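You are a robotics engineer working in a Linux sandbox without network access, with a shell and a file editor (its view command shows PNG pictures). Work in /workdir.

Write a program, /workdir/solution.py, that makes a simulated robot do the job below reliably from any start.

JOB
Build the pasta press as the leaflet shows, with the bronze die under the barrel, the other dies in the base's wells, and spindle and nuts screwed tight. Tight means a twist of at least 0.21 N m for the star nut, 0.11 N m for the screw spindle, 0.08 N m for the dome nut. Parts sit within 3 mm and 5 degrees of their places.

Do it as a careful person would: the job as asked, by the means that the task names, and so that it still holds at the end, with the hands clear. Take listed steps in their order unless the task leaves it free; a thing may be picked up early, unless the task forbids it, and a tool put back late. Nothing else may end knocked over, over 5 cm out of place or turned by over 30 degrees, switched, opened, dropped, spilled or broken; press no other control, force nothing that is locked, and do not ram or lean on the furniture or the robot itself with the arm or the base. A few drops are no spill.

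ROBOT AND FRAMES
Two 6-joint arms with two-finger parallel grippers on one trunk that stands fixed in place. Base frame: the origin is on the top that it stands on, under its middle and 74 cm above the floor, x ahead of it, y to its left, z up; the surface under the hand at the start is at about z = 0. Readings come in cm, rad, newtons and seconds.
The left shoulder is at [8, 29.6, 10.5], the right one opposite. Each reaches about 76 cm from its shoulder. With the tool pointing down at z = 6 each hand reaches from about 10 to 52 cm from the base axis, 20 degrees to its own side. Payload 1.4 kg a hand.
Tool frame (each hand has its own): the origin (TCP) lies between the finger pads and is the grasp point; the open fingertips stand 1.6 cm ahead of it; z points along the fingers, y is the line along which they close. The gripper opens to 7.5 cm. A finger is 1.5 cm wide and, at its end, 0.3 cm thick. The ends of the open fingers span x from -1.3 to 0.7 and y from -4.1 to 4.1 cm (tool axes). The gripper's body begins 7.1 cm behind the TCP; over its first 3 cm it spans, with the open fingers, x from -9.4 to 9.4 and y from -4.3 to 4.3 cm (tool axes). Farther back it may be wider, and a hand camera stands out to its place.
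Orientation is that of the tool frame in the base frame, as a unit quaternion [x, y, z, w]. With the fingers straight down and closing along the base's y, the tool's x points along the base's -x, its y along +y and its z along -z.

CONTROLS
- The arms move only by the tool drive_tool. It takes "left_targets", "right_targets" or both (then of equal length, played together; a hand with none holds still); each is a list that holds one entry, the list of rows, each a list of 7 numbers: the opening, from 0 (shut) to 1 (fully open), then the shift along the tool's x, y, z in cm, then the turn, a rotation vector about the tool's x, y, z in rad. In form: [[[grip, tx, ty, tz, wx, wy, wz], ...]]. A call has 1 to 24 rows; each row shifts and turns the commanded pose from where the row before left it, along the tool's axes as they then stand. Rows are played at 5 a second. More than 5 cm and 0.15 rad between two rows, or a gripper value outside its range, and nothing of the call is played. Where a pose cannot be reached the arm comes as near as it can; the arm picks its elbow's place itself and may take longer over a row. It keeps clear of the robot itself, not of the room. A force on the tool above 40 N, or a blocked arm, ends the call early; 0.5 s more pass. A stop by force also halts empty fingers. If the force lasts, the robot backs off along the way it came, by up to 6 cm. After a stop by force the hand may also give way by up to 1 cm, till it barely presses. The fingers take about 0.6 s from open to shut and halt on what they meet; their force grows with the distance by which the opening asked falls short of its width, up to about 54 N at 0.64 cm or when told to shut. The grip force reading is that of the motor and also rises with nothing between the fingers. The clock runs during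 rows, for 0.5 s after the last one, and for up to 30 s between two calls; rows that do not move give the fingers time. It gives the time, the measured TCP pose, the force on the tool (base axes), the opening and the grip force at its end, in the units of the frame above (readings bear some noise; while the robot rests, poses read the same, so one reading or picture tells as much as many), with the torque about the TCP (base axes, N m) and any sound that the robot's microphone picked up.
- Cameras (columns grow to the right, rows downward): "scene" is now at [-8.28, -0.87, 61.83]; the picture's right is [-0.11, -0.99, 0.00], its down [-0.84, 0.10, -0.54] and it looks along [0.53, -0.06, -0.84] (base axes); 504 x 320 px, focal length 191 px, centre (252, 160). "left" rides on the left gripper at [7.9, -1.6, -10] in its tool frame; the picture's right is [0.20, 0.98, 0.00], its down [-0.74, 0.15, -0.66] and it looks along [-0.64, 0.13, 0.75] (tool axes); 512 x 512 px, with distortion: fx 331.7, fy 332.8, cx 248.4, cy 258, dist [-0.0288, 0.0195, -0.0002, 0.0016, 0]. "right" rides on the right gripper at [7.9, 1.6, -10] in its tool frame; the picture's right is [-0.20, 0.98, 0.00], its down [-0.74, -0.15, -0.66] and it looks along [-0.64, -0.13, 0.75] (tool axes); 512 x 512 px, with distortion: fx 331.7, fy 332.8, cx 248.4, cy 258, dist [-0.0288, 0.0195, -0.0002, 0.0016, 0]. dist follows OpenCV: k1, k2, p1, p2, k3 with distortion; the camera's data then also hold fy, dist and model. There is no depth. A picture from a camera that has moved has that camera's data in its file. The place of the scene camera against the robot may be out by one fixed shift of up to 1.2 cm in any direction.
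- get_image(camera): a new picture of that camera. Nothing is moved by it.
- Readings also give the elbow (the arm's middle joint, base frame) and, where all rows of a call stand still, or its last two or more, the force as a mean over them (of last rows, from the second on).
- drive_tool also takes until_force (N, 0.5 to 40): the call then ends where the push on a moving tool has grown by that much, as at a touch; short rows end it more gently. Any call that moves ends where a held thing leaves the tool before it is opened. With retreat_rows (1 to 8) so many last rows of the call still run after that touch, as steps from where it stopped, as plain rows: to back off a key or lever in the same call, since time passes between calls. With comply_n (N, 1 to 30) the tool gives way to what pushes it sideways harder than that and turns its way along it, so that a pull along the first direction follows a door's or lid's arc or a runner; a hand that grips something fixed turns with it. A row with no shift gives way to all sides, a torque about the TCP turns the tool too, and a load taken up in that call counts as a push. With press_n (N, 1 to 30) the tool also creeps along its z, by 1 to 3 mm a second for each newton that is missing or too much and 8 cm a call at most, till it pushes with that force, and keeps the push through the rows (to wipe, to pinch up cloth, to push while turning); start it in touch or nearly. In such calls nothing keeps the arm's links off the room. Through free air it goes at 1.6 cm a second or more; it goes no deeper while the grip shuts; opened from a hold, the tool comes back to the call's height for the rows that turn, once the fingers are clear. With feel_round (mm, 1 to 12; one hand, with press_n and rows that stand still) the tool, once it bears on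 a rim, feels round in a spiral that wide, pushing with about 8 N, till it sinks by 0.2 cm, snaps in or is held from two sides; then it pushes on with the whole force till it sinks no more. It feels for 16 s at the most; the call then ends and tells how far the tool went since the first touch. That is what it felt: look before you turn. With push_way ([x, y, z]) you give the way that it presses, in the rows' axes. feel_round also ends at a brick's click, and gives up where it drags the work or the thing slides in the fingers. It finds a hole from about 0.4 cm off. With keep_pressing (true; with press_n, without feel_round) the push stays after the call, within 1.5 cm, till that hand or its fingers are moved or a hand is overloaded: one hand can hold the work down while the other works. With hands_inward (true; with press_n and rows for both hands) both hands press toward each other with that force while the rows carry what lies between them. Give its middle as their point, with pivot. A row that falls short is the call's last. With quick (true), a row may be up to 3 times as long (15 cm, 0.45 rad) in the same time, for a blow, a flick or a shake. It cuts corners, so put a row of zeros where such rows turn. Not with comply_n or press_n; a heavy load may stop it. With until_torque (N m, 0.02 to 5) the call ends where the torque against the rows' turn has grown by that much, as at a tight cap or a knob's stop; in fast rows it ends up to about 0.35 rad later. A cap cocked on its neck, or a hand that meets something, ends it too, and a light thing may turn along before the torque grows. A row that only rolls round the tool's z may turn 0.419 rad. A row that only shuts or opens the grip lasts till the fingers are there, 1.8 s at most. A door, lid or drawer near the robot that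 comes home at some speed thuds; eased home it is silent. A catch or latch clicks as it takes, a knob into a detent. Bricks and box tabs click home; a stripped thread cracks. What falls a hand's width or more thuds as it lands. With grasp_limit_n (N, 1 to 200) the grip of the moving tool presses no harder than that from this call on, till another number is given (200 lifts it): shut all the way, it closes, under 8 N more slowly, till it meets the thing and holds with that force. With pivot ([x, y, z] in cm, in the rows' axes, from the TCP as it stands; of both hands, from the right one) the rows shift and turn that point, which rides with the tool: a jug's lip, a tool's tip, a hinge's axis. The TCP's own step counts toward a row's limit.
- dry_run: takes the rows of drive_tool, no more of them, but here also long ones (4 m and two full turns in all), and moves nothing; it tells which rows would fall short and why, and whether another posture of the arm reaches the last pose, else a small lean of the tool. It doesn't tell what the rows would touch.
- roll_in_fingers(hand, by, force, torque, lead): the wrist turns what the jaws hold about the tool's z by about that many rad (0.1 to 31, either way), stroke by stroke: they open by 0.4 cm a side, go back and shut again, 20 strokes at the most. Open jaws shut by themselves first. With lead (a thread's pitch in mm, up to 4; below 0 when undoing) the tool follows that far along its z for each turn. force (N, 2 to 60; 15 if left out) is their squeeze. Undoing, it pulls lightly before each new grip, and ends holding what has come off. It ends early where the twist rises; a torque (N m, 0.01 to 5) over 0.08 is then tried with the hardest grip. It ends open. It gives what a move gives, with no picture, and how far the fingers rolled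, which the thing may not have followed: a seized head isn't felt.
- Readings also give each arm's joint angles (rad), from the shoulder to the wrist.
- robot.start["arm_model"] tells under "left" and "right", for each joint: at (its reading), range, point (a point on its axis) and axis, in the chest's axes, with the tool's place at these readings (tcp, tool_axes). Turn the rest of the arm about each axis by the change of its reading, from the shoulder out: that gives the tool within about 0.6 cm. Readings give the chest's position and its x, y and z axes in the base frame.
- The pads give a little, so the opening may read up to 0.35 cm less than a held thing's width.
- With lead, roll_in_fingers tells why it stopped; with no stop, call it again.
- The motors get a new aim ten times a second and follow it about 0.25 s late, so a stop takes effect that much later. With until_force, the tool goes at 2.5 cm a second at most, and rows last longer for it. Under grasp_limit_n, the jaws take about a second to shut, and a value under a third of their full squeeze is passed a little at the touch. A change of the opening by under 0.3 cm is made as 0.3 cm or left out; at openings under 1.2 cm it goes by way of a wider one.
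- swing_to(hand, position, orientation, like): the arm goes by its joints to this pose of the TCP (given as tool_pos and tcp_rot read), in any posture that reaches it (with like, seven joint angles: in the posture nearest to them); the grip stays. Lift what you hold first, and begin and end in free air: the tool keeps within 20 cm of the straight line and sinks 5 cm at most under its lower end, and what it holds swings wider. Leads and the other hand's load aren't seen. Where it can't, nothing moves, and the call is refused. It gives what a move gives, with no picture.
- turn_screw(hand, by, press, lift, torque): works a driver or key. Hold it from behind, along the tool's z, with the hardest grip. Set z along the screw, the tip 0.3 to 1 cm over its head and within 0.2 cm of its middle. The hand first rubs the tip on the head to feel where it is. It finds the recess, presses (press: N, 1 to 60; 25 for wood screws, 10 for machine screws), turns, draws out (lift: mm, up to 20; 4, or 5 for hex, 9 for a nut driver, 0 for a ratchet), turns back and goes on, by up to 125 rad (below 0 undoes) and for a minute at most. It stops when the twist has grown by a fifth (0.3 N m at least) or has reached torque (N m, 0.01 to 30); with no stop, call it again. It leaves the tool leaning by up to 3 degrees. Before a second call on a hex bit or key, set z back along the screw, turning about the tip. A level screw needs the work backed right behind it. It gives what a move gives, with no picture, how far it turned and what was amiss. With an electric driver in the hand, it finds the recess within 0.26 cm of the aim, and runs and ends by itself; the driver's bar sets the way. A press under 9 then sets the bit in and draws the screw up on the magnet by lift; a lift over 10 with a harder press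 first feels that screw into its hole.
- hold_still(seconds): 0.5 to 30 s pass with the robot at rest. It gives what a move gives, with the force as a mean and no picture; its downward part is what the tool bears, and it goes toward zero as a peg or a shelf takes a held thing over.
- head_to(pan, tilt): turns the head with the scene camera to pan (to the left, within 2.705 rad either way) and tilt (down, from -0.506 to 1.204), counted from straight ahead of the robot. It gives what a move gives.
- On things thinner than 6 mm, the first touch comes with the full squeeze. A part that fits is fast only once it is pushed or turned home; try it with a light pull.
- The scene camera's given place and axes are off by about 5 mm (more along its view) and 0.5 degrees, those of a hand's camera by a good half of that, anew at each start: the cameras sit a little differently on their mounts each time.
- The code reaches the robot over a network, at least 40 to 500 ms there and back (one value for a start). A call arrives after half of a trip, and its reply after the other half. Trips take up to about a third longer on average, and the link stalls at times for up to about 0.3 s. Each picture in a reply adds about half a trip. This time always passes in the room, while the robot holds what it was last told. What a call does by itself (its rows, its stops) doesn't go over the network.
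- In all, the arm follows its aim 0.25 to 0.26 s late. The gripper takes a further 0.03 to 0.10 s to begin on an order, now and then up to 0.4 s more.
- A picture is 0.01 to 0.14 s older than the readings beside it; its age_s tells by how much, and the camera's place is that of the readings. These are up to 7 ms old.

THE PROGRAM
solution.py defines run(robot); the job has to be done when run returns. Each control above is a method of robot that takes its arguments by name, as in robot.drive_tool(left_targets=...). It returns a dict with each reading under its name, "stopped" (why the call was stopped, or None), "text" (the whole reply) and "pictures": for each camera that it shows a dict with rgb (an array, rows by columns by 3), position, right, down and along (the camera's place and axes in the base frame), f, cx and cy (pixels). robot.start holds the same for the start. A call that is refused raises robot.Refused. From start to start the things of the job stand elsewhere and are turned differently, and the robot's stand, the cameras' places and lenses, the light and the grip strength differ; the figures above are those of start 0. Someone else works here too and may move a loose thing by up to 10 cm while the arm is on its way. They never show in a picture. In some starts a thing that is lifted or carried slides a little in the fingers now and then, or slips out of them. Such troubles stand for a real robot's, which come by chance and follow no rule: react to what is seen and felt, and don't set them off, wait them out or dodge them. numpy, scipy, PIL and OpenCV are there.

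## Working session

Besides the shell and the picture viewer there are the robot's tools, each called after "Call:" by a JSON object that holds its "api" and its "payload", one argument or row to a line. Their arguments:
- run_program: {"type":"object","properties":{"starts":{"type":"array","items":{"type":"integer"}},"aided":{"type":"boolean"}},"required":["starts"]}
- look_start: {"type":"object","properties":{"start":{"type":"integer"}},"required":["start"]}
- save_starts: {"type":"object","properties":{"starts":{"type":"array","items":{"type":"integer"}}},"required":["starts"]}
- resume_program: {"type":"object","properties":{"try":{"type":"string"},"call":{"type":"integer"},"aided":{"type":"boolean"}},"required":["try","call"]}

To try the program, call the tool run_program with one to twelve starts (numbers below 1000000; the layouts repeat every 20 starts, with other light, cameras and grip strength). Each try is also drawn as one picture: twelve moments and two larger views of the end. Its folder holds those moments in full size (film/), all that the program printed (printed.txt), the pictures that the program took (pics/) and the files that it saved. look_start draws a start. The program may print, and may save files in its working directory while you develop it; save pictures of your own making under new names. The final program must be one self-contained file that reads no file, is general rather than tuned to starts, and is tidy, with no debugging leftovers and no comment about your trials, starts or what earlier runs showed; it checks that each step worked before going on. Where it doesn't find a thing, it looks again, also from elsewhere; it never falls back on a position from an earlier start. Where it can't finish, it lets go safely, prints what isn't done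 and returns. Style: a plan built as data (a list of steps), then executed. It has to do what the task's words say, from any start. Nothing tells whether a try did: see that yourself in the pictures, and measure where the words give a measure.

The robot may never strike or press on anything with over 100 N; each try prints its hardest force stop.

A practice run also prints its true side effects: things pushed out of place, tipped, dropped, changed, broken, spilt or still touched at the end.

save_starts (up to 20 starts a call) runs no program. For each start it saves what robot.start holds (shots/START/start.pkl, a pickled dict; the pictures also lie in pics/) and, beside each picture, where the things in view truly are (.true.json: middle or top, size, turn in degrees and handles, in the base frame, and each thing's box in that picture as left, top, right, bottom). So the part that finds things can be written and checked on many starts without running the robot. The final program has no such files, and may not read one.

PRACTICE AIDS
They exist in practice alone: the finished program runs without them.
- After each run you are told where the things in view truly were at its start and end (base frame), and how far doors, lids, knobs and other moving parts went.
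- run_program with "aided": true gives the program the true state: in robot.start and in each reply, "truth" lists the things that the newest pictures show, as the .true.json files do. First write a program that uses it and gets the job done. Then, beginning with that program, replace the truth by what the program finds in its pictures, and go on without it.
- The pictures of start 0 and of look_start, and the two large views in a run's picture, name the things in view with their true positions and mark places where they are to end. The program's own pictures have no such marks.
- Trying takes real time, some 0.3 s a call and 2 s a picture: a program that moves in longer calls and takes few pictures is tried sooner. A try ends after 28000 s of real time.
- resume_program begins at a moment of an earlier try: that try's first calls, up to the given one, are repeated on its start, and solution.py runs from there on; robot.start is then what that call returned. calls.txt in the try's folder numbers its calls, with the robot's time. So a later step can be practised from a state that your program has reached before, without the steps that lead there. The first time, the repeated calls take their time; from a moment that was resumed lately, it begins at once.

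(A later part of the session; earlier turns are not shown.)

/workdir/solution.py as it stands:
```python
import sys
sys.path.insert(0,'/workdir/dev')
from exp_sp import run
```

```bash
cd /workdir && cat src/60* src/70*
```

```text
# ---------------------------------------------------------------- the table as the robot knows it

SEEN = 0.42   # the share of a thing's edges that must show, for it to count as seen
FOUND = 0.55  # the same, for a thing that may be anywhere
CLEAR = 0.75  # the share above which no better fit is sought
ROOMY = 1.6   # the room that an arm keeps on its way
ORIGIN = np.zeros(3)
RAY = np.array([0, -0.26, 0.966])  # in a hand camera's axes: the middle of what the fingers leave free
PAD = shift(z=0.9)                 # the middle of what the fingers hold, in the tool's frame
SLIDE = np.array([0.4, 0.03, 0.4, 0.01, 0.1, 0.01])  # how far a part may slide in the fingers, about the pad
CELLS = np.array([(x, y, 0.0) for x in np.arange(-6, 76, CELL) for y in np.arange(-72, 73, CELL)])

Trial = namedtuple('Trial', 'jacobian spread fit')


class World:
    """The arms and the things: looking at them, and finding ways between them."""

    def __init__(self, robot):
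        self.robot, self.belief = robot, Belief()
        self.arms = [Arm(robot, self.belief, name) for name in SIDES]
        self.head, self.fence, self.mirages = None, [], []
        self.random = np.random.default_rng(0)
        self.inventory = [Thing(self.belief, name) for name in ON_TABLE]
        for name, *place in RACK:
            thing = Thing(self.belief, name)
            thing.put(self.the('rack'), shift(*place), standing(thing.kind, 0.05))
            thing.lost = False
            self.inventory.append(thing)

    def other(self, arm):
        return self.arms[arm is self.arms[0]]

    def the(self, name):
        return next(thing for thing in self.inventory if thing.name == name)

    @property
    def things(self):
        """The things whose places are known."""
        return [thing for thing in self.inventory if not thing.root.lost]

    @property
    def missing(self):
        return [thing for thing in self.inventory if thing.lost]

    def near(self, point, radius):
        return [thing for thing in self.things if norm(thing.middle[:2] - point[:2]) < radius + thing.kind.radius]

    # Looking.

    def look(self, arm):
        """A view from a hand. Its open fingers tell where the camera sits on it."""
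        picture = self.robot.get_image(camera=arm.name)['pictures'][arm.name]
        arm.note_pose(camera_pose(picture) @ inv(arm.lens))
        view = View(picture, arm.camera)
        if arm.width > FULL_WIDTH - 0.1 and arm.calibrations < 6:
            noise = np.diag([0.05, 0.05, 0.05, 0.004, 0.004, 0.004]) ** 2
            trial = self.trial(view, arm, arm.finger_edges(), arm.pose[:3, 3], noise,
                               lambda points: np.zeros(len(points), bool))
            arm.calibrations += self.believe(view, trial)
        return view

    def look_down(self):
        """A view from the head, which keeps the pose that it has at the first one."""
        picture = self.robot.get_image(camera='scene')['pictures']['scene']
        self.head = self.head or Frame(self.belief, None, camera_pose(picture), [0.6, 0.6, 0.8, 0.008, 0.008, 0.008])
        return View(picture, self.head)

    def trial(self, view, frame, shape, pivot, noise, hidden):
        """The best fit of a shape to a view that the belief allows."""
        jacobian = frame.jacobian(pivot) - view.camera.jacobian(pivot)
        spread = self.belief.spread(jacobian, noise)
        fit = Match(view, shape, frame.pose, spread, pivot, hidden).best()
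        return Trial(jacobian, spread, fit._replace(share=0.0) if fit.count and fit.z @ fit.z > 40 else fit)

    def believe(self, view, trial):
        """Corrects the belief by a fit, if enough of the shape showed."""
        if trial.fit.count < 20 or trial.fit.share <= SEEN:
            return False
        self.belief.update(*trial)
        view.pose = view.camera.pose
        return True

    def slack(self, thing):
        """How a thing may have moved unnoticed: in the fingers, on the table or on another thing."""
        if thing.parent in self.arms:
            return lever(inv(thing.relative) @ PAD, ORIGIN) @ np.diag(SLIDE)
        if thing.parent is None:
            return standing(thing.kind, 0.6, 0.08, 0)
        return np.diag([0.25, 0.25, 0.4, 0.05, 0.05, 0.05])

    def observe(self, view, thing, suspect=False):
        """Fits a thing to a view; tells what share of its edges showed, or None if it is out of sight.

        A suspect, and a big thing that fits badly, may also have moved by its slack.
        """
        ray = thing.middle - view.eye
        noise = np.diag([0.02, 0.02, 0.02, 0.004, 0.004, 0.004]) ** 2
        noise[:3, :3] += np.outer(ray, ray) * 0.006 ** 2
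        shape, hidden = thing.kind.lines or thing.kind.shape, self.cover(view.eye, [thing])
        trial = self.trial(view, thing, shape, thing.middle, noise, hidden)
        doubted = trial.fit.share < (CLEAR if suspect else 0.5 * (thing.parent is None and trial.fit.count > 80))
        if doubted and trial.fit.count >= 20:
            slack = self.slack(thing)
            moved = lever(thing.pose, thing.middle) @ slack
            wide = self.trial(view, thing, shape, thing.middle, noise + moved @ moved.T, hidden)
            if wide.fit.share > max(trial.fit.share + 0.07, 0.5) and wide.fit.count > 0.7 * trial.fit.count:
                log('   slack', thing.name, trial.fit.share, wide.fit.share)  # DEBUG
                thing.loosen(slack)
                trial = wide
        self.believe(view, trial)
        return trial.fit.share if trial.fit.count >= 20 else None

    def study(self, view, things, suspect=None):
        """Observes things, the biggest first and the suspect last; tells the shares by thing."""
        things = sorted(things, key=lambda thing: (thing is suspect, thing.name == 'leaflet', -thing.kind.radius))
        return {thing: self.observe(view, thing, thing is suspect) for thing in things}

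    # Finding.

    def open_cells(self, view, cells):
        """Which cells of the table a view shows, with no known thing on them."""
        shown = view.covers(view.project(cells))
        shown[shown] = ~self.cover(view.eye, [])(cells[shown] + [0, 0, 0.7])
        return shown & (self.obstacles().gaps(np.insert(cells + [0, 0, 0.5], 3, 0, 1)).min(0) > 0.3)

    def find(self, view, cells):
        """Searches cells of the table for the missing things, the biggest first."""
        for size in sorted({round(thing.kind.radius) for thing in self.missing}, reverse=True):
            free = cells[self.open_cells(view, cells)]
            rivals = {thing.name: thing for thing in self.missing if round(thing.kind.radius) == size}
            options = [option for thing in rivals.values() if len(free) > 8 for option in self.options(view, thing, free)]
            taken = []
            for merit, name, T in sorted(options, key=lambda option: -option[0]):
                log('      option', name, merit, T[:2, 3])  # DEBUG
                thing = next((thing for thing in self.missing if thing.name == name), None)
                if thing and merit > FOUND and all(norm(T[:2, 3] - place) > min(1.6 * size, 4) for place in taken):
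                    thing.put(None, T, standing(thing.kind, 1.0))
                    thing.lost = False
                    self.observe(view, thing)
                    taken.append(T[:2, 3])

    def options(self, view, thing, cells):
        """Merit, name and pose for some places where a view may show a thing, with all that it bears."""
        kind, hidden = thing.kind, self.cover(view.eye, [])
        shape = list(kind.lines or kind.shape)
        for load in self.inventory:
            if load.root is thing and load is not thing:
                x, y, z = (inv(thing.pose) @ load.pose)[:3, 3]
                shape += [s._replace(x=s.x + x, y=s.y + y, z0=s.z0 + z, z1=s.z1 + z) for s in load.kind.shape]
        poses, step = sightings(view, kind, shape, cells, 5)
        spread = np.eye(6)[:, [0, 1, 5]] * [step, step, step / kind.radius * (kind.fold > 0)]
        for T in poses:
            fit = Match(view, shape, T, spread, T[:3, 3], hidden).best()
            if fit.count < 12:
                continue
            T = nudge(T, spread @ fit.z, T[:3, 3])
            round_it = apply(T, ring(24) * (kind.radius + 1.5))
            own, table = view.tints(apply(T, kind.core)), view.tints(round_it[~hidden(round_it)])
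            if len(own) > 5 and len(table) > 3 and not any(name == thing.name and norm(T[:2, 3] - place) < 1.5
                                                           for name, place in self.mirages):
                table = np.median(table[np.argsort(table[:, 2])[len(table) // 3:]], 0)
                off_colour = norm(np.median(own, 0) / table - TINTS[kind.colour])
                covered = hidden(apply(T, kind.core)).mean()
                yield fit.share - 3 * max(off_colour - 0.08, 0) ** 2 - 0.4 * covered, thing.name, T

    def doubt(self, thing, other):
        """The standard deviations of a thing's pose against another's."""
        jacobian = thing.jacobian(thing.pose[:3, 3]) - other.jacobian(thing.pose[:3, 3])
        return np.sqrt(np.diag(jacobian @ self.belief.covariance @ jacobian.T))

    def cover(self, eye, spared, arms=None):
        """A test of which points the arms, and all things but the spared ones, hide from an eye."""
        blocks = [(inv(thing.pose), thing.kind, thing.middle) for thing in self.things if thing not in spared]

        def hidden(points):
            result = np.any([hides(s, points, eye) for s in STAND], 0)
            for arm in self.arms if arms is None else arms:
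                result |= arm.hides(points, eye)
            ways = points - eye
            for to_local, kind, middle in blocks:
                part = np.clip(ways @ (middle - eye) / (ways ** 2).sum(1), 0, 1)
                close = norm(eye + part[:, None] * ways - middle) < np.hypot(kind.radius, kind.height / 2)
                if close.any():
                    local, seen_from = apply(to_local, points[close]), apply(to_local, eye)
                    result[close] |= np.any([hides(s, local, seen_from) for s in kind.shape if s.form != 'mark'], 0)
            return result
        return hidden

    # Keeping clear.

    def obstacles(self, spared=()):
        """The robot's fixed parts and all things that are neither held nor spared."""
        placed = [(thing.pose, thing.kind.shape) for thing in self.things
                  if thing not in spared and thing.parent not in self.arms] + [(np.eye(4), STAND)] + self.fence
        return Obstacles([(T, s) for T, shape in placed for s in shape if s.form != 'mark'])

    def apart(self, arm, q, other_q):
        """The room between the two arms."""
        return arm.body(q, FULL_WIDTH).apart(self.other(arm).body(other_q, FULL_WIDTH))

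    def travel(self, arm, goal, width=None):
        """Moves an arm to joint readings by a free way, the slower the less room there is.

        Once the hand is out in the open, its fingers go to width.
        """
        obstacles, other = self.obstacles(), self.other(arm).body(self.other(arm).q, FULL_WIDTH)

        def room_for(opening):
            def room(q):
                body = arm.body(q, opening)
                return min(body.gaps(obstacles).min(), body.apart(other), body.elbow_room)
            return room

        tight, room = room_for(arm.width), room_for(width or arm.width)
        way_out, way_in = self.exit(arm, arm.goal, tight), self.exit(arm, goal, room)
        if room(way_out[-1]) < ROOMY - 0.3:
            way_out += self.exit(arm, way_out[-1], room)
        waypoints = self.route(arm, way_out[-1], way_in[-1], room)
        arm.trim = np.zeros(6)
        if arm.adrift:
            arm.follow(arm.paced(way_out, lambda q: 1.0))
            arm.realign()
            way_out = way_out[-1:]
        path = arm.paced(way_out[1:] + waypoints + way_in[-2::-1], lambda q: np.clip(0.6 + 1.5 * tight(q), 0.8, 5.5))
        out = np.argmin(sweep(path - way_out[-1]))
        arm.follow(path, [arm.grip] * out + [width / FULL_WIDTH if width else arm.grip] * (len(path) - out))
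        miss = twist(inv(arm.chain(goal)[0]) @ arm.pose)  # DEBUG
        log('   travel', arm.name, miss)  # DEBUG

    def exit(self, arm, q, room):
        """The best straight way from joint readings, upward or backward, to where there is room."""
        T, first, best = arm.chain(q)[0], room(q), (-np.inf, [q])
        for up, back, lean in ((1, 0, 0), (0, 1, 0), (0.6, 0.6, 0), (1, 0, 0.03), (-0.3, 1.1, 0), (0.3, 0.8, -0.03)):
            way, gaps = [q], [first]
            while gaps[-1] < ROOMY and len(way) < 16 and gaps[-1] > min(first, 0.6) - 0.25:
                size = len(way)
                step = arm.solve(shift(z=up * size) @ T @ pose(ry(lean * size), (0, 0, -back * size)))
                if step is None:
                    break
                way.append(step)
                gaps.append(room(step))
            merit = 3 * min(gaps) + min(gaps[-1], ROOMY) - 0.06 * len(way)
            best = max(best, (merit, way), key=lambda option: option[0])
        return best[1]

    def route(self, arm, start, goal, room):
        """The waypoints after start, from a roadmap whose edges are checked as they are needed."""
        margin = min(ROOMY - 0.3, room(start) - 0.15, room(goal) - 0.15)

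        def free(a, b):
            length, done = sweep(b - a), 0.0
            while done < length:
                spare = room(a + (b - a) * done / length) - margin
                if spare < 0:
                    return False
                done += max(spare, 1.0)
            return True

        if margin > -0.3 and free(start, goal):
            return [goal]
        nodes, checked = [start, goal], {}
        for _ in range(5 if margin > -0.3 else 0):
            nodes += [q for q in self.samples(arm, start, goal) if q is not None and room(q) > margin + 0.5]
            lengths = sweep(np.array(nodes)[:, None] - nodes) + 6
            for (i, j), is_free in checked.items():
                lengths[i, j] = lengths[j, i] = lengths[i, j] * is_free
            for _ in range(60):
                before, path = dijkstra(lengths, indices=1, return_predecessors=True)[1], [0]
                while before[path[-1]] >= 0:
                    path.append(before[path[-1]])
                if path[-1] != 1:
                    break
                for i, j in zip(path, path[1:]):
                    if (i, j) not in checked:
                        checked[i, j] = free(nodes[i], nodes[j])
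                    if not checked[i, j]:
                        lengths[i, j] = lengths[j, i] = 0
                        break
                else:
                    return [nodes[i] for i in path[1:]]
        raise Blocked(f'no free way for the {arm.name} arm')

    def samples(self, arm, start, goal):
        """Joint readings above and behind both ends of a way, and round about between them."""
        for q in (start, goal):
            T = arm.chain(q)[0]
            for size in (4, 8, 13, 20):
                up, back = self.random.uniform(0, size, 2)
                yield arm.solve(shift(z=up) @ T @ pose(ry(self.random.uniform(0, 0.035 * size)), (0, 0, -back)))
                near = q + self.random.normal([0, -1, 0, -1, 0, 0], 1) * 0.015 * size
                yield near if leeway(near) > 0.05 else None
        for _ in range(14):
            q = self.random.dirichlet([1, 1, 0.6]) @ np.array([start, goal, arm.rest])
            q += self.random.normal([0, -0.2, 0, -0.15, 0, 0], 0.22)
            yield q if leeway(q) > 0.05 else None

    # Choosing where to look from.

    def viewpoints(self, arm, point, ranges):
        """Joint readings and camera places that put a point in the free part of a hand's picture."""
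        lens, (x, y, _) = arm.camera.relative, point - arm.foot[:3, 3]
        for azimuth, tilt, roll, range_ in self.random.uniform([-120, -15, -1.25, ranges[0]], [120, 70, 1.25, ranges[1]],
                                                               (2500, 4)):
            R = aim(ORIGIN, np.degrees(np.arctan2(y, x)) + azimuth, tilt)[:3, :3] @ rz(roll ** 3)
            eye = point - range_ * R @ lens[:3, :3] @ RAY
            q = arm.solve(pose(R, eye - R @ lens[:3, 3]))
            if leeway(q) > 0.08 and eye[2] > point[2]:
                yield q, eye

    def vantage(self, arm, points, ranges, merit, spared=(), busy=(), blocked=None):
        """The joint readings from which a hand sees points best, by merit(eye).

        It keeps clear of the other arm at all readings in busy; blocked(eye) tells what that arm will hide.
        """
        options = [(merit(eye) * np.exp(-sweep(q - arm.goal) / 600), q, eye)
                   for q, eye in self.viewpoints(arm, points.mean(0), ranges)]
        obstacles, best, best_q = self.obstacles(), 0.0, None
        others = [self.other(arm).body(q, FULL_WIDTH) for q in busy]
        for worth, q, eye in sorted(options, key=lambda option: -option[0]):
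            if worth <= best:
                break
            body = arm.body(q, FULL_WIDTH)
            if min([body.elbow_room, body.gaps(obstacles).min()] + [body.apart(other) for other in others]) > 2:
                hidden = self.cover(eye, spared, [])(points) | arm.hides(points, eye, q)
                worth *= 1 - (hidden | (blocked(eye) if blocked else False)).mean()
                if worth > best:
                    best, best_q = worth, q
        if best_q is None:
            raise Trouble(f'no place for the {arm.name} hand to look from')
        return best_q


# ---------------------------------------------------------------- choosing grasps

# hold is the tool's pose in the thing's frame; turn is the thing's turn at the place where it goes,
# and swing is how far it can be screwed in from there.
Grasp = namedtuple('Grasp', 'cost arm hold turn swing')
# A stroke turns a thing clockwise, by size, from the turn start.
Stroke = namedtuple('Stroke', 'arm hold start size')
TURNING = 0.75  # the room beside a thing for each finger, as the hand swings back round it
TURNS = np.radians(np.arange(0, 360, 10))


def hold_for(kind, tilt, grip):
    height = kind.tips + 0.65 * np.cos(np.radians(tilt)) + 0.68 * np.sin(np.radians(tilt))
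    return aim((*grip[:2], height), grip[2], tilt) @ inv(PAD)


def lift_for(kind):
    """How far above its grasp a hand is clear of a thing."""
    return max(5.0, kind.height - kind.tips + 1.5)


def opening(kind, room):
    return min(FULL_WIDTH, kind.width + 2 * room)


class Planner:
    """Finds the arm and the grasp by which a thing gets from where it is to a place."""

    def __init__(self, world):
        self.world = world

    def strain(self, arm, tool, heights, width, obstacles, limit=np.inf):
        """How awkward a tool pose is at these heights above it; infinite if it cannot be had."""
        readings = [arm.solve(shift(z=height) @ tool) for height in heights]
        least = min(leeway(q) for q in readings)
        if least < 0.06:
            return np.inf
        cost = np.exp(-least / 0.1) + 0.25 * (readings[0][4] - np.pi / 2) ** 2 + 0.05 * readings[0][5] ** 2
        crowding = 0.0
        for q in readings:
            if cost + crowding >= limit:
                return np.inf
            body = arm.body(q, width, loaded=False)
            gaps = body.gaps(obstacles)
            if gaps.min() < 0.03 or body.elbow_room < 0.5:
                return np.inf
            crowding = max(crowding, 1.2 * np.exp(-gaps[1:] / 0.45).sum())
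        return cost + crowding

    def best_turn(self, arm, place, hold, turns, heights, width, obstacles):
        """The least strain of a hold over some turns of a place about its own axis, and that turn."""
        best = (np.inf, 0.0)
        for turn in turns:
            tool = place @ upright(yaw=turn) @ hold
            best = min(best, (self.strain(arm, tool, heights, width, obstacles, best[0]), turn))
        return best

    def swing(self, arm, place, hold, heights, width, obstacles):
        """The widest range of turns through which a hold can screw a thing: its start and its size."""
        free = [self.strain(arm, place @ upright(yaw=turn) @ hold, heights, width, obstacles, 2.4) < 2.4
                for turn in TURNS]
        runs = [(np.roll(free, -k - 1)[::-1].tolist() + [False]).index(False) for k in range(len(TURNS))]
        return TURNS[np.argmax(runs)], (max(runs) - 1) * TURNS[1]

    def stroke(self, thing, place, heights, at_hand):
        """The best way to screw a thing that stands on its thread, if need be with the arm that is not at hand."""
        kind, obstacles, strokes = thing.kind, self.world.obstacles([thing]), []
        for arm in self.world.arms:
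            for tilt in (40, 50, 60, 30, 70):
                hold = hold_for(kind, tilt, kind.grips[0])
                strokes.append(Stroke(arm, hold, *self.swing(arm, place, hold, heights, opening(kind, TURNING), obstacles)))
        best = max(strokes, key=lambda stroke: min(stroke.size, 2.1) + 0.25 * (stroke.arm is at_hand))
        if best.size < 0.3:
            raise Trouble(f'no hand can turn the {thing.name}')
        return best

    def direct(self, thing, source, place, heights, screwed=False):
        """The best grasp that takes a thing at source and lowers it to place from these heights, or None."""
        kind, obstacles = thing.kind, self.world.obstacles([thing])
        turns = TURNS[::len(TURNS) // kind.fold] if kind.fold else TURNS
        best, size = Grasp(np.inf, None, None, None, None), 0.0
        for rank, tilt in enumerate(kind.tilts):
            for arm in self.world.arms:
                for grip in kind.grips:
                    hold, cost = hold_for(kind, tilt, grip), 0.12 * rank + 0.6 * abs(grip[1]) * (kind.width > 3)
                    if cost < best.cost:
                        strain, taken = self.best_turn(arm, source, hold, turns, (0, lift_for(kind)),
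                                                       opening(kind, 0.8), obstacles)
                        cost += strain
                    if cost >= best.cost:
                        continue
                    if screwed:
                        put, size = self.swing(arm, place, hold, heights, opening(kind, 0.4), obstacles)
                        cost += 1.5 / size if size > 0.6 else np.inf
                    else:
                        strain, put = self.best_turn(arm, place, hold, turns if kind.fold == 2 else TURNS, heights,
                                                     opening(kind, 0.4), obstacles)
                        cost += strain
                    if cost < best.cost:
                        best = Grasp(cost, arm, upright(yaw=taken) @ hold, put - taken, size)
        return best if best.arm else None

    def free_spots(self, thing):
        """Places on the table, in front of and beside the press, with room round them; the best first."""
        base, obstacles = self.world.the('base').pose, self.world.obstacles([thing])
        spots = apply(base, [(x, y, 0) for x in range(-24, 5, 4) for y in range(-30, 31, 4)])
        room = obstacles.gaps(np.insert(spots + [0, 0, 0.5], 3, thing.kind.radius, 1)).min(0)
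        worth = np.minimum(room, 7) - 0.3 * norm(spots - [24, 0, 0])
        return [spots[k] for k in np.argsort(-worth) if room[k] > 1.5]

    def staged(self, thing, place, heights, screwed):
        """A grasp that puts a thing down where another one can take it on to place; that spot; the cost of both."""
        best = (None, None, np.inf)
        for spot in self.free_spots(thing)[:14]:
            for yaw in TURNS[:18:3] if thing.kind.fold == 2 else [0.0]:
                stage = upright(*spot, yaw)
                second = self.direct(thing, stage, place, heights, screwed)
                first = second and second.cost < best[2] and self.direct(thing, thing.pose, stage, (0, 5))
                if first and first.cost + second.cost < best[2]:
                    best = (first, stage, first.cost + second.cost)
            if best[2] < 3:
                break
        return best
```

```bash
cd /workdir && cat src/80* && cat dev/rig.py dev/steps.py dev/truth.py dev/fake.py dev/exp_sp.py tmp/det.py build.py
```

```text
# ---------------------------------------------------------------- handling the parts

MARGIN = 0.12  # N m, over the twist that counts as tight
RUN_UP = 0.06
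HOVER = 0.5  # how far above its entry a part is lined up
SLIP = np.array([0.12, 0.02, 0.12, 0.004, 0.03, 0.004])  # how a part may sit in the fingers, about the pad


def eased(count):
    """Shares of a way, up to 1, for a move that takes count rows at full speed, but starts and ends gently."""
    steps = np.array([0.5] + [1] * int(count) + [0.5])
    return np.cumsum(steps) / steps.sum()


class Job:
    def __init__(self, robot):
        self.world = World(robot)
        self.planner = Planner(self.world)

    # Getting about.

    def park(self, arm):
        self.world.travel(arm, arm.rest)

    def go(self, arm, goal, busy=(), width=None):
        """Brings an arm to joint readings; the other arm makes way for them, and for those in busy."""
        world, other = self.world, self.world.other(arm)
        if goal is None:
            raise Trouble(f'the {arm.name} arm cannot reach that far')
        if any(world.apart(arm, q, other.q) < ROOMY for q in [goal, *busy] if q is not None):
            self.park(other)
        try:
            world.travel(arm, goal, width)
        except Blocked:
            self.park(other)
            world.travel(arm, goal, width)

    def inspect(self, arms, thing):
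        """Looks at a thing and its neighbours from these hands; tells the best share of its edges that showed."""
        shares = [self.world.study(self.world.look(arm), self.world.near(thing.middle, 9))[thing] for arm in arms]
        return max(share or 0 for share in shares)

    # Taking.

    def pick(self, thing, grasp):
        arm, kind = grasp.arm, thing.kind

        def tool(height):
            return shift(z=height) @ thing.pose @ grasp.hold
        lift = lift_for(kind)
        self.go(arm, arm.solve(tool(lift)), [arm.solve(tool(0))], opening(kind, 0.8))
        thing.loosen(standing(kind, 0.1, 0.02, 0))
        if self.inspect([arm], thing) <= SEEN:
            raise Trouble(f'the {thing.name} is not where it was')
        arm.slide(tool(lift - 1))
        arm.slide(tool(1.0))
        self.inspect([arm], thing)
        arm.approach(tool(0), [0.2, 0.2, 0.12])
        arm.set_width(0)
        log('gripped', arm.width, 'off', twist(inv(tool(0)) @ arm.pose))  # DEBUG
        if abs(arm.width - kind.width) > 0.6:
            raise Trouble(f'the fingers missed the {thing.name}')
        self.attach(arm, thing, grasp.hold)
        arm.move(z=lift, step=0.8)

    def attach(self, arm, thing, hold):
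        """From now on the thing rides with the hand, in the middle between its fingers."""
        relative = inv(arm.pose) @ thing.pose
        off_middle = (relative @ hold @ PAD)[1, 3]
        thing.put(arm, shift(y=-off_middle) @ relative, np.zeros(6))
        arm.load = thing
        self.doubt_hold(arm, SLIP + [0, 0.03, 0, 0.01, 0, 0.01])

    def doubt_hold(self, arm, spread):
        arm.load.loosen(lever(inv(arm.load.relative) @ PAD, ORIGIN) @ np.diag(spread))

    def let_go(self, arm, parent, relative, spread):
        thing = arm.load
        arm.set_width(opening(thing.kind, 0.4))
        thing.put(parent, relative, spread)
        arm.load = None

    def set_down(self, thing, grasp, spot):
        arm = grasp.arm

        def tool(height):
            return spot @ upright(z=height, yaw=grasp.turn) @ inv(thing.relative)
        self.go(arm, arm.solve(tool(3)), [arm.solve(tool(0))])
        self.doubt_hold(arm, SLIP)
        self.inspect([arm], thing)
        arm.slide(tool(0.8))
        arm.slide(tool(-0.1), step=0.3)
        self.let_go(arm, None, upright(*thing.pose[:2, 3], 0, yaw_of(thing.pose)), standing(thing.kind, 0.2, 0.05))
        self.inspect([arm], thing)

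    def fetch(self, step):
        """Ends with a part of this step in a hand that can put it in place."""
        planner, place = self.planner, self.world.the(step.onto).pose @ shift(*step.seat)
        loose = [thing for thing in self.world.all(step.part) if not thing.mounted]
        for _ in range(3):
            plans = [(planner.direct(thing, thing.pose, place, step.heights, step.pitch > 0), thing) for thing in loose]
            plans = [(grasp, thing) for grasp, thing in plans if grasp]
            if plans:
                grasp, thing = min(plans, key=lambda plan: plan[0].cost)
                log('direct', grasp.arm.name, grasp.cost, np.degrees(np.arccos(-grasp.hold[2, 2])))  # DEBUG
                self.pick(thing, grasp)
                return thing, grasp
            for thing in loose:
                grasp, spot, _ = planner.staged(thing, place, step.heights, step.pitch > 0)
                if grasp:
                    log('staged', grasp.arm.name, grasp.cost, spot[:2, 3])  # DEBUG
                    self.pick(thing, grasp)
                    self.set_down(thing, grasp, spot)
                    break
        raise Trouble(f'no hand can bring the {step.part} to its place')

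    # Fitting.

    def post_watcher(self, arm, step, part_pose, readings):
        """Brings the other hand to where it sees the part and its entry from the side. Returns the hands that look."""
        world, watcher, thing = self.world, self.world.other(arm), arm.load
        skin = thing.kind.skin[thing.kind.skin[:, 2] < 2.5]
        points = apply(part_pose, np.concatenate([skin, skin[skin[:, 2] < 0.1] - [0, 0, HOVER + 0.3]]))
        middle = points.mean(0)
        own = (arm.chain(readings[0])[0] @ arm.camera.relative)[:3, 3] - middle

        def merit(eye):
            ray = eye - middle
            across = norm(np.cross(own / norm(own), ray / norm(ray)))
            return across ** 2 / norm(ray) * np.exp(-3 * (ray[2] / norm(ray) - 0.35) ** 2)
        try:
            goal = world.vantage(watcher, points, (18, 30), merit, [thing, world.the(step.onto)], readings + [arm.q],
                                 lambda eye: arm.hides(points, eye, readings[0]))
            world.travel(watcher, goal, FULL_WIDTH)
        except Trouble:
            log('no watcher')  # DEBUG
            return [arm]
        return [arm, watcher]

    def seat(self, step, turn=0.0, height=0.0):
        """The pose of a part at a height above its seat."""
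        return self.world.the(step.onto).pose @ shift(*step.seat) @ upright(z=height, yaw=turn)

    def line_up(self, step, arm, turn, eyes):
        """Brings the held part to just above its entry."""
        thing, height = arm.load, step.entry + HOVER
        self.doubt_hold(arm, SLIP)
        if self.inspect(eyes, thing) <= SEEN:
            raise Trouble(f'the {thing.name} does not show in the hand')
        for _ in range(3):
            arm.approach(self.seat(step, turn, height) @ inv(thing.relative), [0.08, 0.08, 0.2])
            self.inspect(eyes, thing)
            miss = twist(inv(self.seat(step, turn, height)) @ thing.pose)
            log('miss', miss, 'sd', self.world.doubt(thing, self.world.the(step.onto)))  # DEBUG
            if norm(miss[:2]) < 0.1 and norm(miss[3:5]) < 0.02 and (thing.kind.fold != 2 or abs(miss[5]) < 0.01):
                break

    def height(self, step, thing):
        """How far a part is above its seat."""
        return (inv(self.seat(step)) @ thing.pose)[2, 3]

    def enter(self, step, arm, turn, eyes):
        """Lowers the held part onto or into what guides it."""
        thing = arm.load
        depth = max(step.entry - 0.9, step.bite - 0.3, step.short - 0.3)
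        for _ in range(4):
            self.line_up(step, arm, turn, eyes)
            arm.move(z=depth - self.height(step, thing), step=0.25)
            log('in', self.height(step, thing) - depth)  # DEBUG
            if self.height(step, thing) > max(depth, step.bite, step.short) + 0.25:
                arm.wiggle(0.25)
                log('wiggled', self.height(step, thing) - depth)  # DEBUG
            self.doubt_hold(arm, SLIP)
            self.inspect(eyes, thing)
            log('seen', twist(inv(self.seat(step, turn, depth)) @ thing.pose))  # DEBUG
            if self.height(step, thing) < max(step.entry - 0.55, 0.2):
                return
            arm.move(z=2.0)
        raise Trouble(f'the {thing.name} does not go in')

    def present(self, step, thing, grasp):
        """Carries a part to its entry and starts it there. Returns the hands that look at it."""
        arm, hold = grasp.arm, inv(thing.relative)
        readings = [arm.solve(self.seat(step, grasp.turn, height) @ hold) for height in step.heights[::-1]]
        if step.pitch:
            readings += [arm.solve(self.seat(step, grasp.turn - turn, step.bite) @ hold) for turn in (0.5, 1.0)]
        busy = [q for q in readings if q is not None]
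        self.go(arm, readings[0], busy)
        eyes = self.post_watcher(arm, step, self.seat(step, grasp.turn, step.entry + HOVER), busy)
        self.enter(step, arm, grasp.turn, eyes)
        return eyes

    def insert(self, step, thing, grasp):
        arm, onto, turn = grasp.arm, self.world.the(step.onto), grasp.turn

        def tool(height):
            return self.seat(step, turn, height) @ inv(thing.relative)
        eyes = self.present(step, thing, grasp)
        if step.entry > 1.2:
            arm.slide(tool(step.short + 0.5), step=0.6, until_force=15)
            arm.slide(tool(step.short - 0.15), step=0.3)
            log('down', twist(inv(self.seat(step, turn, step.short)) @ thing.pose))  # DEBUG
        self.let_go(arm, onto, shift(*step.seat) @ upright(yaw=turn), [0.1, 0.1, 0.2, 0.02, 0.02, 0.01])
        share = self.inspect(eyes, thing)
        log('check', share, twist(inv(self.seat(step, turn)) @ thing.pose))  # DEBUG
        thing.put(onto, upright(*thing.relative[:2, 3], step.seat[2], yaw_of(thing.relative)),
                  standing(thing.kind, 0.04, 0.005))
        thing.mounted = True
        self.world.the('base').loosen(standing(KINDS['base'], 0.03, 0.003, 0))

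    # Screwing.

    def arc(self, step, stroke, height, turns):
        """The joint readings for some turns of a stroke."""
        path = [stroke.arm.solve(self.seat(step, turn, height) @ stroke.hold) for turn in turns]
        if any(q is None for q in path):
            raise Trouble(f'the {stroke.arm.name} arm cannot turn the {step.part}')
        return path

    def twist_on(self, step, stroke, height, start, size, pace):
        """Turns the part in the fingers from start, by size at most. Tells whether its twist ended that."""
        try:
            stroke.arm.follow(self.arc(step, stroke, height, start - size * eased(size / pace)),
                              until_torque=step.tight + MARGIN)
        except Halted:
            return True
        return False

    def turn_of(self, step, stroke):
        """The turn at which the hand stands in a stroke."""
        turn = yaw_of(inv(self.seat(step, stroke.start - stroke.size / 2)) @ stroke.arm.pose @ inv(stroke.hold))
        return stroke.start - stroke.size / 2 + turn

    def swing_back(self, step, stroke, height):
        """Swings the open fingers back past the start of a stroke and up to it, so that they have no slack."""
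        arm, now = stroke.arm, self.turn_of(step, stroke)
        size = stroke.start + RUN_UP - now
        turns = np.append(now + size * eased(abs(size) / 0.135), stroke.start + RUN_UP * np.array([0.5, 0, 0]))
        path = [arm.goal] + self.arc(step, stroke, height, turns)
        arm.follow(path, [opening(KINDS[step.part], TURNING) / FULL_WIDTH] * len(path))
        arm.trim = arm.trim + 0.6 * (arm.goal - arm.q)

    def do(self, step):
        self.insert(step, *self.fetch(step))
"""development rig: call counting, overlays, state pickles"""
import press, pickle, time, os, json, traceback
from press import *
np.set_printoptions(precision=2,suppress=True,linewidth=170)
class Rob:
    def __init__(s,robot,n=0):
        s._r=robot; s.start=robot.start; s.Refused=robot.Refused; s.n=n; s.t=robot.start.get('t',0); s.last=robot.start; s.f=open('calls.pkl','wb'); s.t0=time.time()
        pickle.dump(('start',{},robot.start,n),s.f)
    def __getattr__(s,name):
        if name.startswith('_'): raise AttributeError(name)
        f=getattr(s._r,name)
        def call(**k):
            t0=time.time(); r=f(**k); r['real']=time.time()-t0; s.n+=1; s.t=r.get('t',s.t)
            if 't' in r: s.last=r
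            if r.get('truth'): s.truth=r['truth']
            pickle.dump((name,k,r,s.n),s.f); s.f.flush()
            if r.get('stopped'): log('STOPPED',r['stopped'])
            return r
        return call
R=[None]
def fmt(a):
    if isinstance(a,(float,np.floating)): return f'{a:.2f}'
    if isinstance(a,np.ndarray) and a.shape==(6,): return '['+' '.join(f'{10*x:.1f}' for x in a[:3])+' mm '+' '.join(f'{np.degrees(x):.1f}' for x in a[3:])+' deg]'
    return str(a)
LOGF=[None]
def log(*a):
    if LOGF[0] is None: LOGF[0]=open('log.txt','w')
    print(f'{R[0].n:4d} {R[0].t:6.1f}',*[fmt(x) for x in a],file=LOGF[0],flush=True)
press.log=log
def overlay(w,view,shares,name):
    im=cv2.resize(view.rgb[:,:,::-1],None,fx=2,fy=2,interpolation=cv2.INTER_CUBIC)
    for t,sh in shares.items():
        if sh is None: continue
        m=Match(view,t.kind.shape,t.pose,np.zeros((6,1)),t.middle,w.cover(view.eye,[t]))
        for p in m.edges(np.zeros(1))[1]: cv2.circle(im,(int((p[0]*2+.5)*16),int((p[1]*2+.5)*16)),14,(0,255,0) if sh>SEEN else (255,0,255),-1,cv2.LINE_AA,4)
    if view.rgb.shape[0]==512: im=im[::-1,::-1].copy()
    os.makedirs('ov',exist_ok=True); cv2.imwrite(f'ov/{name}.jpg',im,[cv2.IMWRITE_JPEG_QUALITY,88])
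_study=World.study
def study(w,view,things):
    before={t:t.middle-view.eye for t in things}
    sh=_study(w,view,things)
    cam=next((a.name for a in w.arms if a.camera is view.camera),'scene')
    log('   look',cam,'; '.join(f'{t.name} {s:.2f} d{10*norm(t.middle-view.eye-before[t]):.1f}' for t,s in sh.items() if s is not None))
    overlay(w,view,sh,f'{R[0].n:04d}')
    rob=w.robot; w.robot=None
    for a in w.arms: a.robot=None
    cov=w.belief.covariance; w.belief.covariance=None
    with open('looks.pkl','ab') as f: pickle.dump((R[0].n,cam,view.pose,w,[sh.get(t) for t in w.things]),f)
    w.belief.covariance=cov; w.robot=rob
    for a in w.arms: a.robot=rob
    return sh
World.study=study
def set_robot(job,robot):
    job.world.robot=robot
    for a in job.world.arms: a.robot=robot
def save(job,tag):
    rob=job.world.robot; set_robot(job,None); os.makedirs('st',exist_ok=True)
    pickle.dump((job,tag),open(f'st/{rob.n}.pkl','wb')); set_robot(job,rob); log('SAVED',tag)
def begin(robot):
    """returns rob, job or None, tag"""
    cfg=json.load(open('/workdir/dev/cfg.json'))
    if cfg.get('resume'):
        run,n=cfg['resume']; job,tag=pickle.load(open(f'/workdir/runs/{run}/st/{n}.pkl','rb'))
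        R[0]=Rob(robot,n); set_robot(job,R[0]); return R[0],job,tag,cfg
    R[0]=Rob(robot); return R[0],None,None,cfg
from rig import *
from truth import *
def which(robot):
    b=[t for t in robot.start['truth'] if t['name']=='press base'][0]
    return min(range(20),key=lambda n:norm(dict(layout(n))['base'][:2,3]-tpose(b)[:2,3]))
def setup(rob):
    job=Job(rob); w=job.world; furnish(w,which(rob),0.3)
    for a in w.arms: a.rise()
    for a in w.arms: job.park(a)
    for a,names in zip(w.arms,(['steel die','rack','base'],['piston','base'])):
        for n in names:
            t=w.the(n); p=t.pose[:3,3]; pts=p+np.concatenate([ring(8)*6,[[0,0,0]]])
            q=w.vantage(a,pts,(24,42),lambda eye:(eye[2]-p[2])/norm(eye-p)**1.5,[t],[w.other(a).q])
            job.go(a,q); w.study(w.look(a),w.near(p,25))
        job.park(a)
    return job
def run(robot):
    rob,job,k,cfg=begin(robot)
    try:
        if job is None: job=setup(rob); k=0; save(job,0)
        exec(cfg.get('fix',''))
        for k in range(k,cfg['until']):
            if k in cfg.get('skip',[]): continue
            log('STEP',k,PLAN[k].part); job.do(PLAN[k]); save(job,k+1)
    except Exception: log(traceback.format_exc()[-900:])
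    print('real',round(time.time()-rob.t0),'cpu',round(time.process_time()))
from press import *
import json,glob,pickle,os
NAME={'press base':'base','brass washer':'washer','crosshead bar':'crosshead','brass barrel':'barrel','nylon piston':'piston','hand wheel':'wheel','screw spindle':'spindle'}
def tpose(t):
    T=upright(*t['centre'][:2],t['foot_top_z'][0],np.radians(t['yaw']+90))
    return T@shift(x=3) if t['name']=='press base' else T
def layout(n):
    """all that is known of layout n: list of (name, pose)"""
    f=f'/workdir/dev/layouts/{n%20}.pkl'
    return [(NAME.get(t['name'],t['name']),tpose(t)) for t in pickle.load(open(f,'rb'))]
def rebuild():
    os.makedirs('/workdir/dev/layouts',exist_ok=True)
    for n in range(20):
        got=[]
        def take(ts):
            for t in ts:
                same=[g for g in got if g['name']==t['name']]
                if len(same)<(2 if t['name'] in('short pillar','long pillar','brass washer','star nut') else 1) and not any(norm(np.subtract(g['centre'],t['centre']))<1.5 for g in same): got.append(t)
        for f in glob.glob(f'/workdir/shots/{n}/pics/*.true.json'): take(json.load(open(f))['things'])
        for f in glob.glob('/workdir/runs/0*/log.pkl'):
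            r=f.split('/')[-2]
            if int(r.split('start')[1])%20==n and int(r[:3]) in SURVEYS:
                for l in pickle.load(open(f,'rb')): take(l[2].get('truth',[]))
        pickle.dump(got,open(f'/workdir/dev/layouts/{n}.pkl','wb')); print(n,len(got),end='; ')
SURVEYS=(5,8,11,12)
def rack_of(L):
    pil=[T for k,T in L if 'pillar' in k]; p=np.array([T[:2,3] for T in pil]); d=np.linalg.svd(p-p.mean(0))[2][0]; d*=np.sign(d@pil[0][:2,1])
    return upright(*p.mean(0),0,np.arctan2(-d[0],d[1]))
def furnish(w,n,noise=0.0,place=0.5):
    L=layout(n); rng=np.random.default_rng(n)
    def off(T): return shift(*rng.normal(0,noise,2))@T
    for k,T in L:
        if 'pillar' not in k and k not in('washer','spindle'): w.add(k,None,off(T),standing(KINDS[k],place,0.05))
    rack=w.add('rack',None,off(rack_of(L)),standing(KINDS['rack'],place,0.03))
    for k,*p in RACK: w.add(k,rack,shift(*p),standing(KINDS[k],0.05))
    w.add('leaflet',None,w.the('base').pose@upright(12.5,-21,0,-0.1),np.zeros(6))
if __name__=='__main__': rebuild()
"""kinematic stand-in for the robot: no pictures, exact following"""
import pickle, numpy as np
from press import *
class Fake:
    class Refused(Exception): pass
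    def __init__(s,n):
        s.start=pickle.load(open(f'/workdir/shots/{n}/start.pkl','rb')); s.t=0; s.calls=0
        import json; s.start['truth']=json.load(open(f'/workdir/shots/{n}/pics/000_scene.true.json'))['things']
        s.T={h:pose(Rotation.from_quat(s.start[h+'_tcp_rot']).as_matrix(),s.start[h+'_tool_pos']) for h in SIDES}; s.w={h:7.5 for h in SIDES}
        s.q={h:joints_for(SIDES[h],s.T[h]) for h in SIDES}
    def reply(s):
        r={'stopped':None,'pictures':s.start['pictures'],'t':s.t,'text':''}; s.calls+=1; s.t+=.3
        for h in SIDES:
            T=chain(SIDES[h],s.q[h])[0]
            r[h+'_tcp_rot']=Rotation.from_matrix(T[:3,:3]).as_quat(); r[h+'_tool_pos']=T[:3,3]; r[h+'_grip_width']=s.w[h]
            r[h+'_force']=r[h+'_wrist_torque']=r[h+'_mean force']=[0,0,0]
        return r
    def drive_tool(s,**k):
        for h in SIDES:
            for row in k.get(h+'_targets',[[]])[0]:
                assert norm(row[1:4])<=5 and norm(row[4:])<=.15
                s.T[h]=s.T[h]@pose(Rotation.from_rotvec(row[4:]).as_matrix(),row[1:4]); s.w[h]=row[0]*7.5; s.t+=.2
                q=joints_for(SIDES[h],s.T[h]); s.q[h]=np.clip(s.q[h],q-LAG,q+LAG)
        s.t+=.5; return s.reply()
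    def get_image(s,camera): return s.reply()
    def head_to(s,**k): return s.reply()
from rig import *
def tr(rob,name):
    return [(t['centre'],t['foot_top_z'][0],t['yaw'],t['tilt']) for t in rob.truth if t['name']==name and t['centre'][2]>10]
def extra(r): return [l for l in r['text'].split('\n') if not l.startswith(('t:','left_','right_','chest','head pan')) and 'joints allow' not in l and not l.startswith('stopped')]
def tz(job,step,arm):
    r=job.world.robot.last; d=(arm.pose[:3,3]-job.seat(step)[:3,3])/100
    return r[arm.name+'_wrist_torque'][2]+np.cross(d,r[arm.name+'_force'])[2]
def screw(job,rob,step,thing,grasp,name,limit=60):
    w=job.world; arm=grasp.arm; turn=grasp.turn
    eyes=job.present(step,thing,grasp); log('truth',tr(rob,name),job.height(step,thing)); save(job,('entered',thing,grasp,eyes))
    for k in range(6):
        h=job.height(step,thing)
        if h<step.entry-0.9+0.3 and step.entry<2: break
        try: arm.slide(job.seat(step,turn,h-0.8)@inv(thing.relative),step=0.3)
        except Halted: pass
        job.inspect(eyes,thing); log('down',h,job.height(step,thing),rob.last[arm.name+'_force'],tr(rob,name))
        if job.height(step,thing)>h-0.4: break
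    h=job.height(step,thing); s=Stroke(arm,inv(thing.relative),turn,min(grasp.swing,1.5))
    log(job.twist_on(step,s,h-0.3,s.start,s.size,0.1),s.size); job.inspect(eyes,thing); log('truth',tr(rob,name),job.height(step,thing),extra(rob.last))
    h=job.height(step,thing)
    job.let_go(arm,w.the(step.onto),shift(*step.seat)@upright(z=h,yaw=turn-1),[.05,.05,.2,.02,.02,.1]); job.inspect(eyes,thing); log('truth',tr(rob,name),job.height(step,thing))
    if len(eyes)>1: job.park(eyes[1])
    h=job.height(step,thing); s=None
    for n in range(limit):
        if s is None or h<planned-0.7:
            s=job.planner.stroke(thing,job.seat(step),(max(h-0.8,0),h),arm); planned=h
            if s.arm is not arm: job.park(arm)
            arm.set_width(opening(thing.kind,TURNING))
            arm=s.arm; log(arm.name,np.degrees(np.arccos(-s.hold[2,2])),np.degrees(s.size))
            job.go(arm,job.arc(step,s,h,[s.start])[0],width=opening(thing.kind,TURNING))
        job.swing_back(step,s,h); arm.follow([arm.goal],[0.0])
        stop=job.twist_on(step,s,h,s.start,s.size,0.135 if h>0.15 else 0.07); r=rob.last
        done=s.start-job.turn_of(step,s); h-=step.pitch*done/2/np.pi
        log('stroke',n,stop,np.degrees(done),r[arm.name+'_force'],tz(job,step,arm),r[arm.name+'_grip_width'],extra(r))
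        if stop or n%3==0:
            thing.loosen([0,0,.15,0,0,.5]); job.inspect([arm],thing); log('   ',h,job.height(step,thing),tr(rob,name),tr(rob,'nylon piston')); h=job.height(step,thing)
        if stop: break
    save(job,('stopped',thing,s,h))
    y=job.turn_of(step,s); y0=y
    for k in range(12):
        y-=0.035
        try: arm.follow(job.arc(step,s,h,[y,y]))
        except Trouble as e: log(e); break
        r=rob.last; log('more',np.degrees(y0-job.turn_of(step,s)),tz(job,step,arm),r[arm.name+'_grip_width'],extra(r))
        if tz(job,step,arm)>0.1+4*step.tight: break
    job.inspect([arm],thing); log(job.height(step,thing),tr(rob,name))
    arm.set_width(opening(thing.kind,TURNING)); thing.mounted=True
def run(robot):
    rob,job,k,cfg=begin(robot); w=job.world
    for a in w.arms: a.adrift=getattr(a,'adrift',True)
    try:
        step=PLAN[15]; screw(job,rob,step,*job.fetch(step),'screw spindle',40); save(job,16)
        job.do(PLAN[16]); log(tr(rob,'hand wheel')); save(job,17)
        step=PLAN[17]; screw(job,rob,step,*job.fetch(step),'dome nut',30); save(job,18)
    except Exception: log(traceback.format_exc()[-900:])
import sys,glob,pickle,time; sys.path.insert(0,'/workdir/dev')
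import press
from press import *
from truth import *
np.set_printoptions(precision=2,suppress=True,linewidth=200)
OPT=[]
press.log=lambda *a: OPT.append(a)
class R:
    def __init__(s,start,pic): s.start=start; s.pic=pic
    def get_image(s,camera): return {'pictures':{camera:s.pic}}
def cases(which):
    if 'p' in which:
        for f in sorted(glob.glob('/workdir/runs/011*/log.pkl')):
            n=int(f.split('/')[-2].split('start')[1]); L=pickle.load(open(f,'rb')); i=[k for k,l in enumerate(L) if l[0]=='get_image'][0]
            st=dict(pickle.load(open(f'/workdir/shots/{n%20}/start.pkl','rb'))); st2=dict(st); st2.update({k:v for k,v in L[i-1][2].items() if k!='pictures'})
            yield n,st,st2,L[i][2]['pictures']['scene']
    if 's' in which:
        for n in range(20):
            st=pickle.load(open(f'/workdir/shots/{n}/start.pkl','rb')); yield n,st,st,st['pictures']['scene']
for n,st,now,pic in cases(sys.argv[1]):
    if len(sys.argv)>2 and n not in eval(sys.argv[2]): continue
    w=World(R(st,pic)); OPT.clear()
    for a in w.arms: a.note(now)
    t0=time.process_time(); v=w.look_down(); w.find(v,CELLS); L=layout(n)+[('rack',rack_of(layout(n)))]; out=[]; mer=[]
    for t in w.inventory[:14]:
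        if t.lost: out.append(f'MISSING {t.name}'); continue
        c=[T for k,T in L if k==t.name]
        m=max(o[2] for o in OPT if o[0].strip()=='option' and o[1]==t.name and norm(o[3]-t.pose[:2,3])<3); mer.append(f'{m:.2f}'[1:])
        if not c: continue
        T=min(c,key=lambda T:norm(T[:2,3]-t.pose[:2,3])); d=norm(T[:2,3]-t.pose[:2,3]); y=np.degrees(np.angle(np.exp(1j*max(t.kind.fold,1)*(yaw_of(T)-yaw_of(t.pose))))/max(t.kind.fold,1))
        if d>2.2 or (t.kind.fold in(1,2) and abs(y)>5): out.append(f'WRONG {t.name} {d:.1f} {y:.0f} at {t.pose[:2,3]}')
    print(n,f'{time.process_time()-t0:.0f}s',' '.join(mer),out,flush=True)
    if len(sys.argv)>3:
        for o in OPT: print('   ',*[f'{x:.2f}' if isinstance(x,float) else x for x in o])
    im=cv2.resize(v.rgb[:,:,::-1],None,fx=2,fy=2,interpolation=cv2.INTER_CUBIC)
    for t in w.things:
        for p in Match(v,t.kind.lines or t.kind.shape,t.pose,np.zeros((6,1)),t.middle,w.cover(v.eye,[t])).edges(np.zeros(1))[1]: cv2.circle(im,(int((p[0]*2+.5)*16),int((p[1]*2+.5)*16)),14,(0,255,0),-1,cv2.LINE_AA,4)
    cv2.imwrite(f'/workdir/tmp/w/det{n}.png',im)
import glob,sys
src=''.join(open(f).read() for f in sorted(glob.glob('/workdir/src/*.py')))
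open('/workdir/dev/press.py','w').write(src)
if len(sys.argv)>1 and sys.argv[1]=='final': open('/workdir/solution.py','w').write(''.join(l for l in src.splitlines(True) if '# DEBUG' not in l))
elif len(sys.argv)>1: open('/workdir/solution.py','w').write(f"import sys\nsys.path.insert(0,'/workdir/dev')\nfrom {sys.argv[1]} import run\n")
```

```bash
cd /workdir && python3 build.py && python3 tmp/det.py p "[100]" v
```

```text
100 17s .71 .68 .69 .64 .60 .96 .83 .96 .83 .77 .95 ['MISSING rack', 'MISSING white die', 'MISSING star nut']
          option leaflet 0.71 [ 68.82 -22.01]
          option leaflet 0.67 [ 68.69 -21.58]
          option leaflet 0.40 [ 49.4  -46.52]
          option leaflet 0.30 [31.21 21.13]
          option leaflet 0.12 [17.03 22.68]
          option base 0.68 [ 35.59 -15.4 ]
          option base 0.49 [ 35.63 -15.46]
          option base 0.31 [ 34.53 -18.24]
          option base 0.26 [ 31.46 -13.56]
          option rack -0.02 [ 69.41 -47.32]
          option rack -0.05 [23.74 43.86]
          option rack -0.14 [ 55.   -37.36]
          option rack -0.24 [ 59.52 -18.81]
          option rack -0.94 [ 52.89 -17.49]
          option base -1.31 [ 43.36 -16.94]
          option die plate 0.69 [ 46.25 -34.11]
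          option crosshead 0.64 [15.25 -5.62]
          option crosshead 0.62 [ 46.06 -34.04]
          option crosshead 0.54 [ 47.27 -21.5 ]
          option die plate 0.40 [ 66.64 -35.82]
          option crosshead 0.24 [ 17.95 -10.77]
          option die plate 0.07 [ -6.5  -29.76]
          option die plate -0.72 [ 45.85 -20.5 ]
          option crosshead -0.78 [ 58.37 -31.09]
          option die plate -0.91 [ 59.56 -31.87]
          option wheel 0.60 [ 68.52 -43.2 ]
          option wheel 0.02 [ 69.19 -71.03]
          option wheel -0.15 [ 39.42 -71.51]
          option wheel -0.92 [ 69.54 -41.35]
          option wheel -1.06 [ 0.87 61.77]
          option barrel 0.96 [ 60.76 -33.64]
          option barrel 0.48 [ 45.15 -20.99]
          option barrel 0.30 [ 42.57 -31.14]
          option barrel -0.24 [ 53.95 -30.37]
          option steel die 0.96 [14.64 25.22]
          option bronze die 0.83 [ 50.36 -22.45]
          option piston 0.83 [ 43.34 -43.88]
          option star nut 0.77 [15.42 14.37]
          option white die 0.74 [ 43.55 -44.23]
          option bronze die 0.70 [14.64 25.22]
          option star nut 0.54 [ 39.16 -71.93]
          option white die 0.47 [ 45.77 -27.07]
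          option piston 0.34 [ 45.94 -25.62]
          option star nut 0.34 [ -6.71 -26.14]
          option steel die 0.32 [16.59 14.24]
          option star nut 0.32 [ 37.92 -70.7 ]
          option piston 0.29 [-6.39  4.93]
          option piston 0.24 [ 6.09 -8.06]
          option white die 0.22 [-5.48 -5.37]
          option star nut 0.20 [ 49.8  -21.42]
          option piston 0.13 [-6.05 -5.69]
          option white die 0.10 [-5.05  4.84]
          option steel die -0.00 [ 43.55 -44.23]
          option dome nut 0.95 [ 53.95 -46.42]
          option dome nut 0.62 [41.41 19.05]
          option dome nut 0.55 [27.1  11.65]
          option dome nut -0.04 [32.1  16.72]
          option dome nut -0.14 [34.25 46.78]
```

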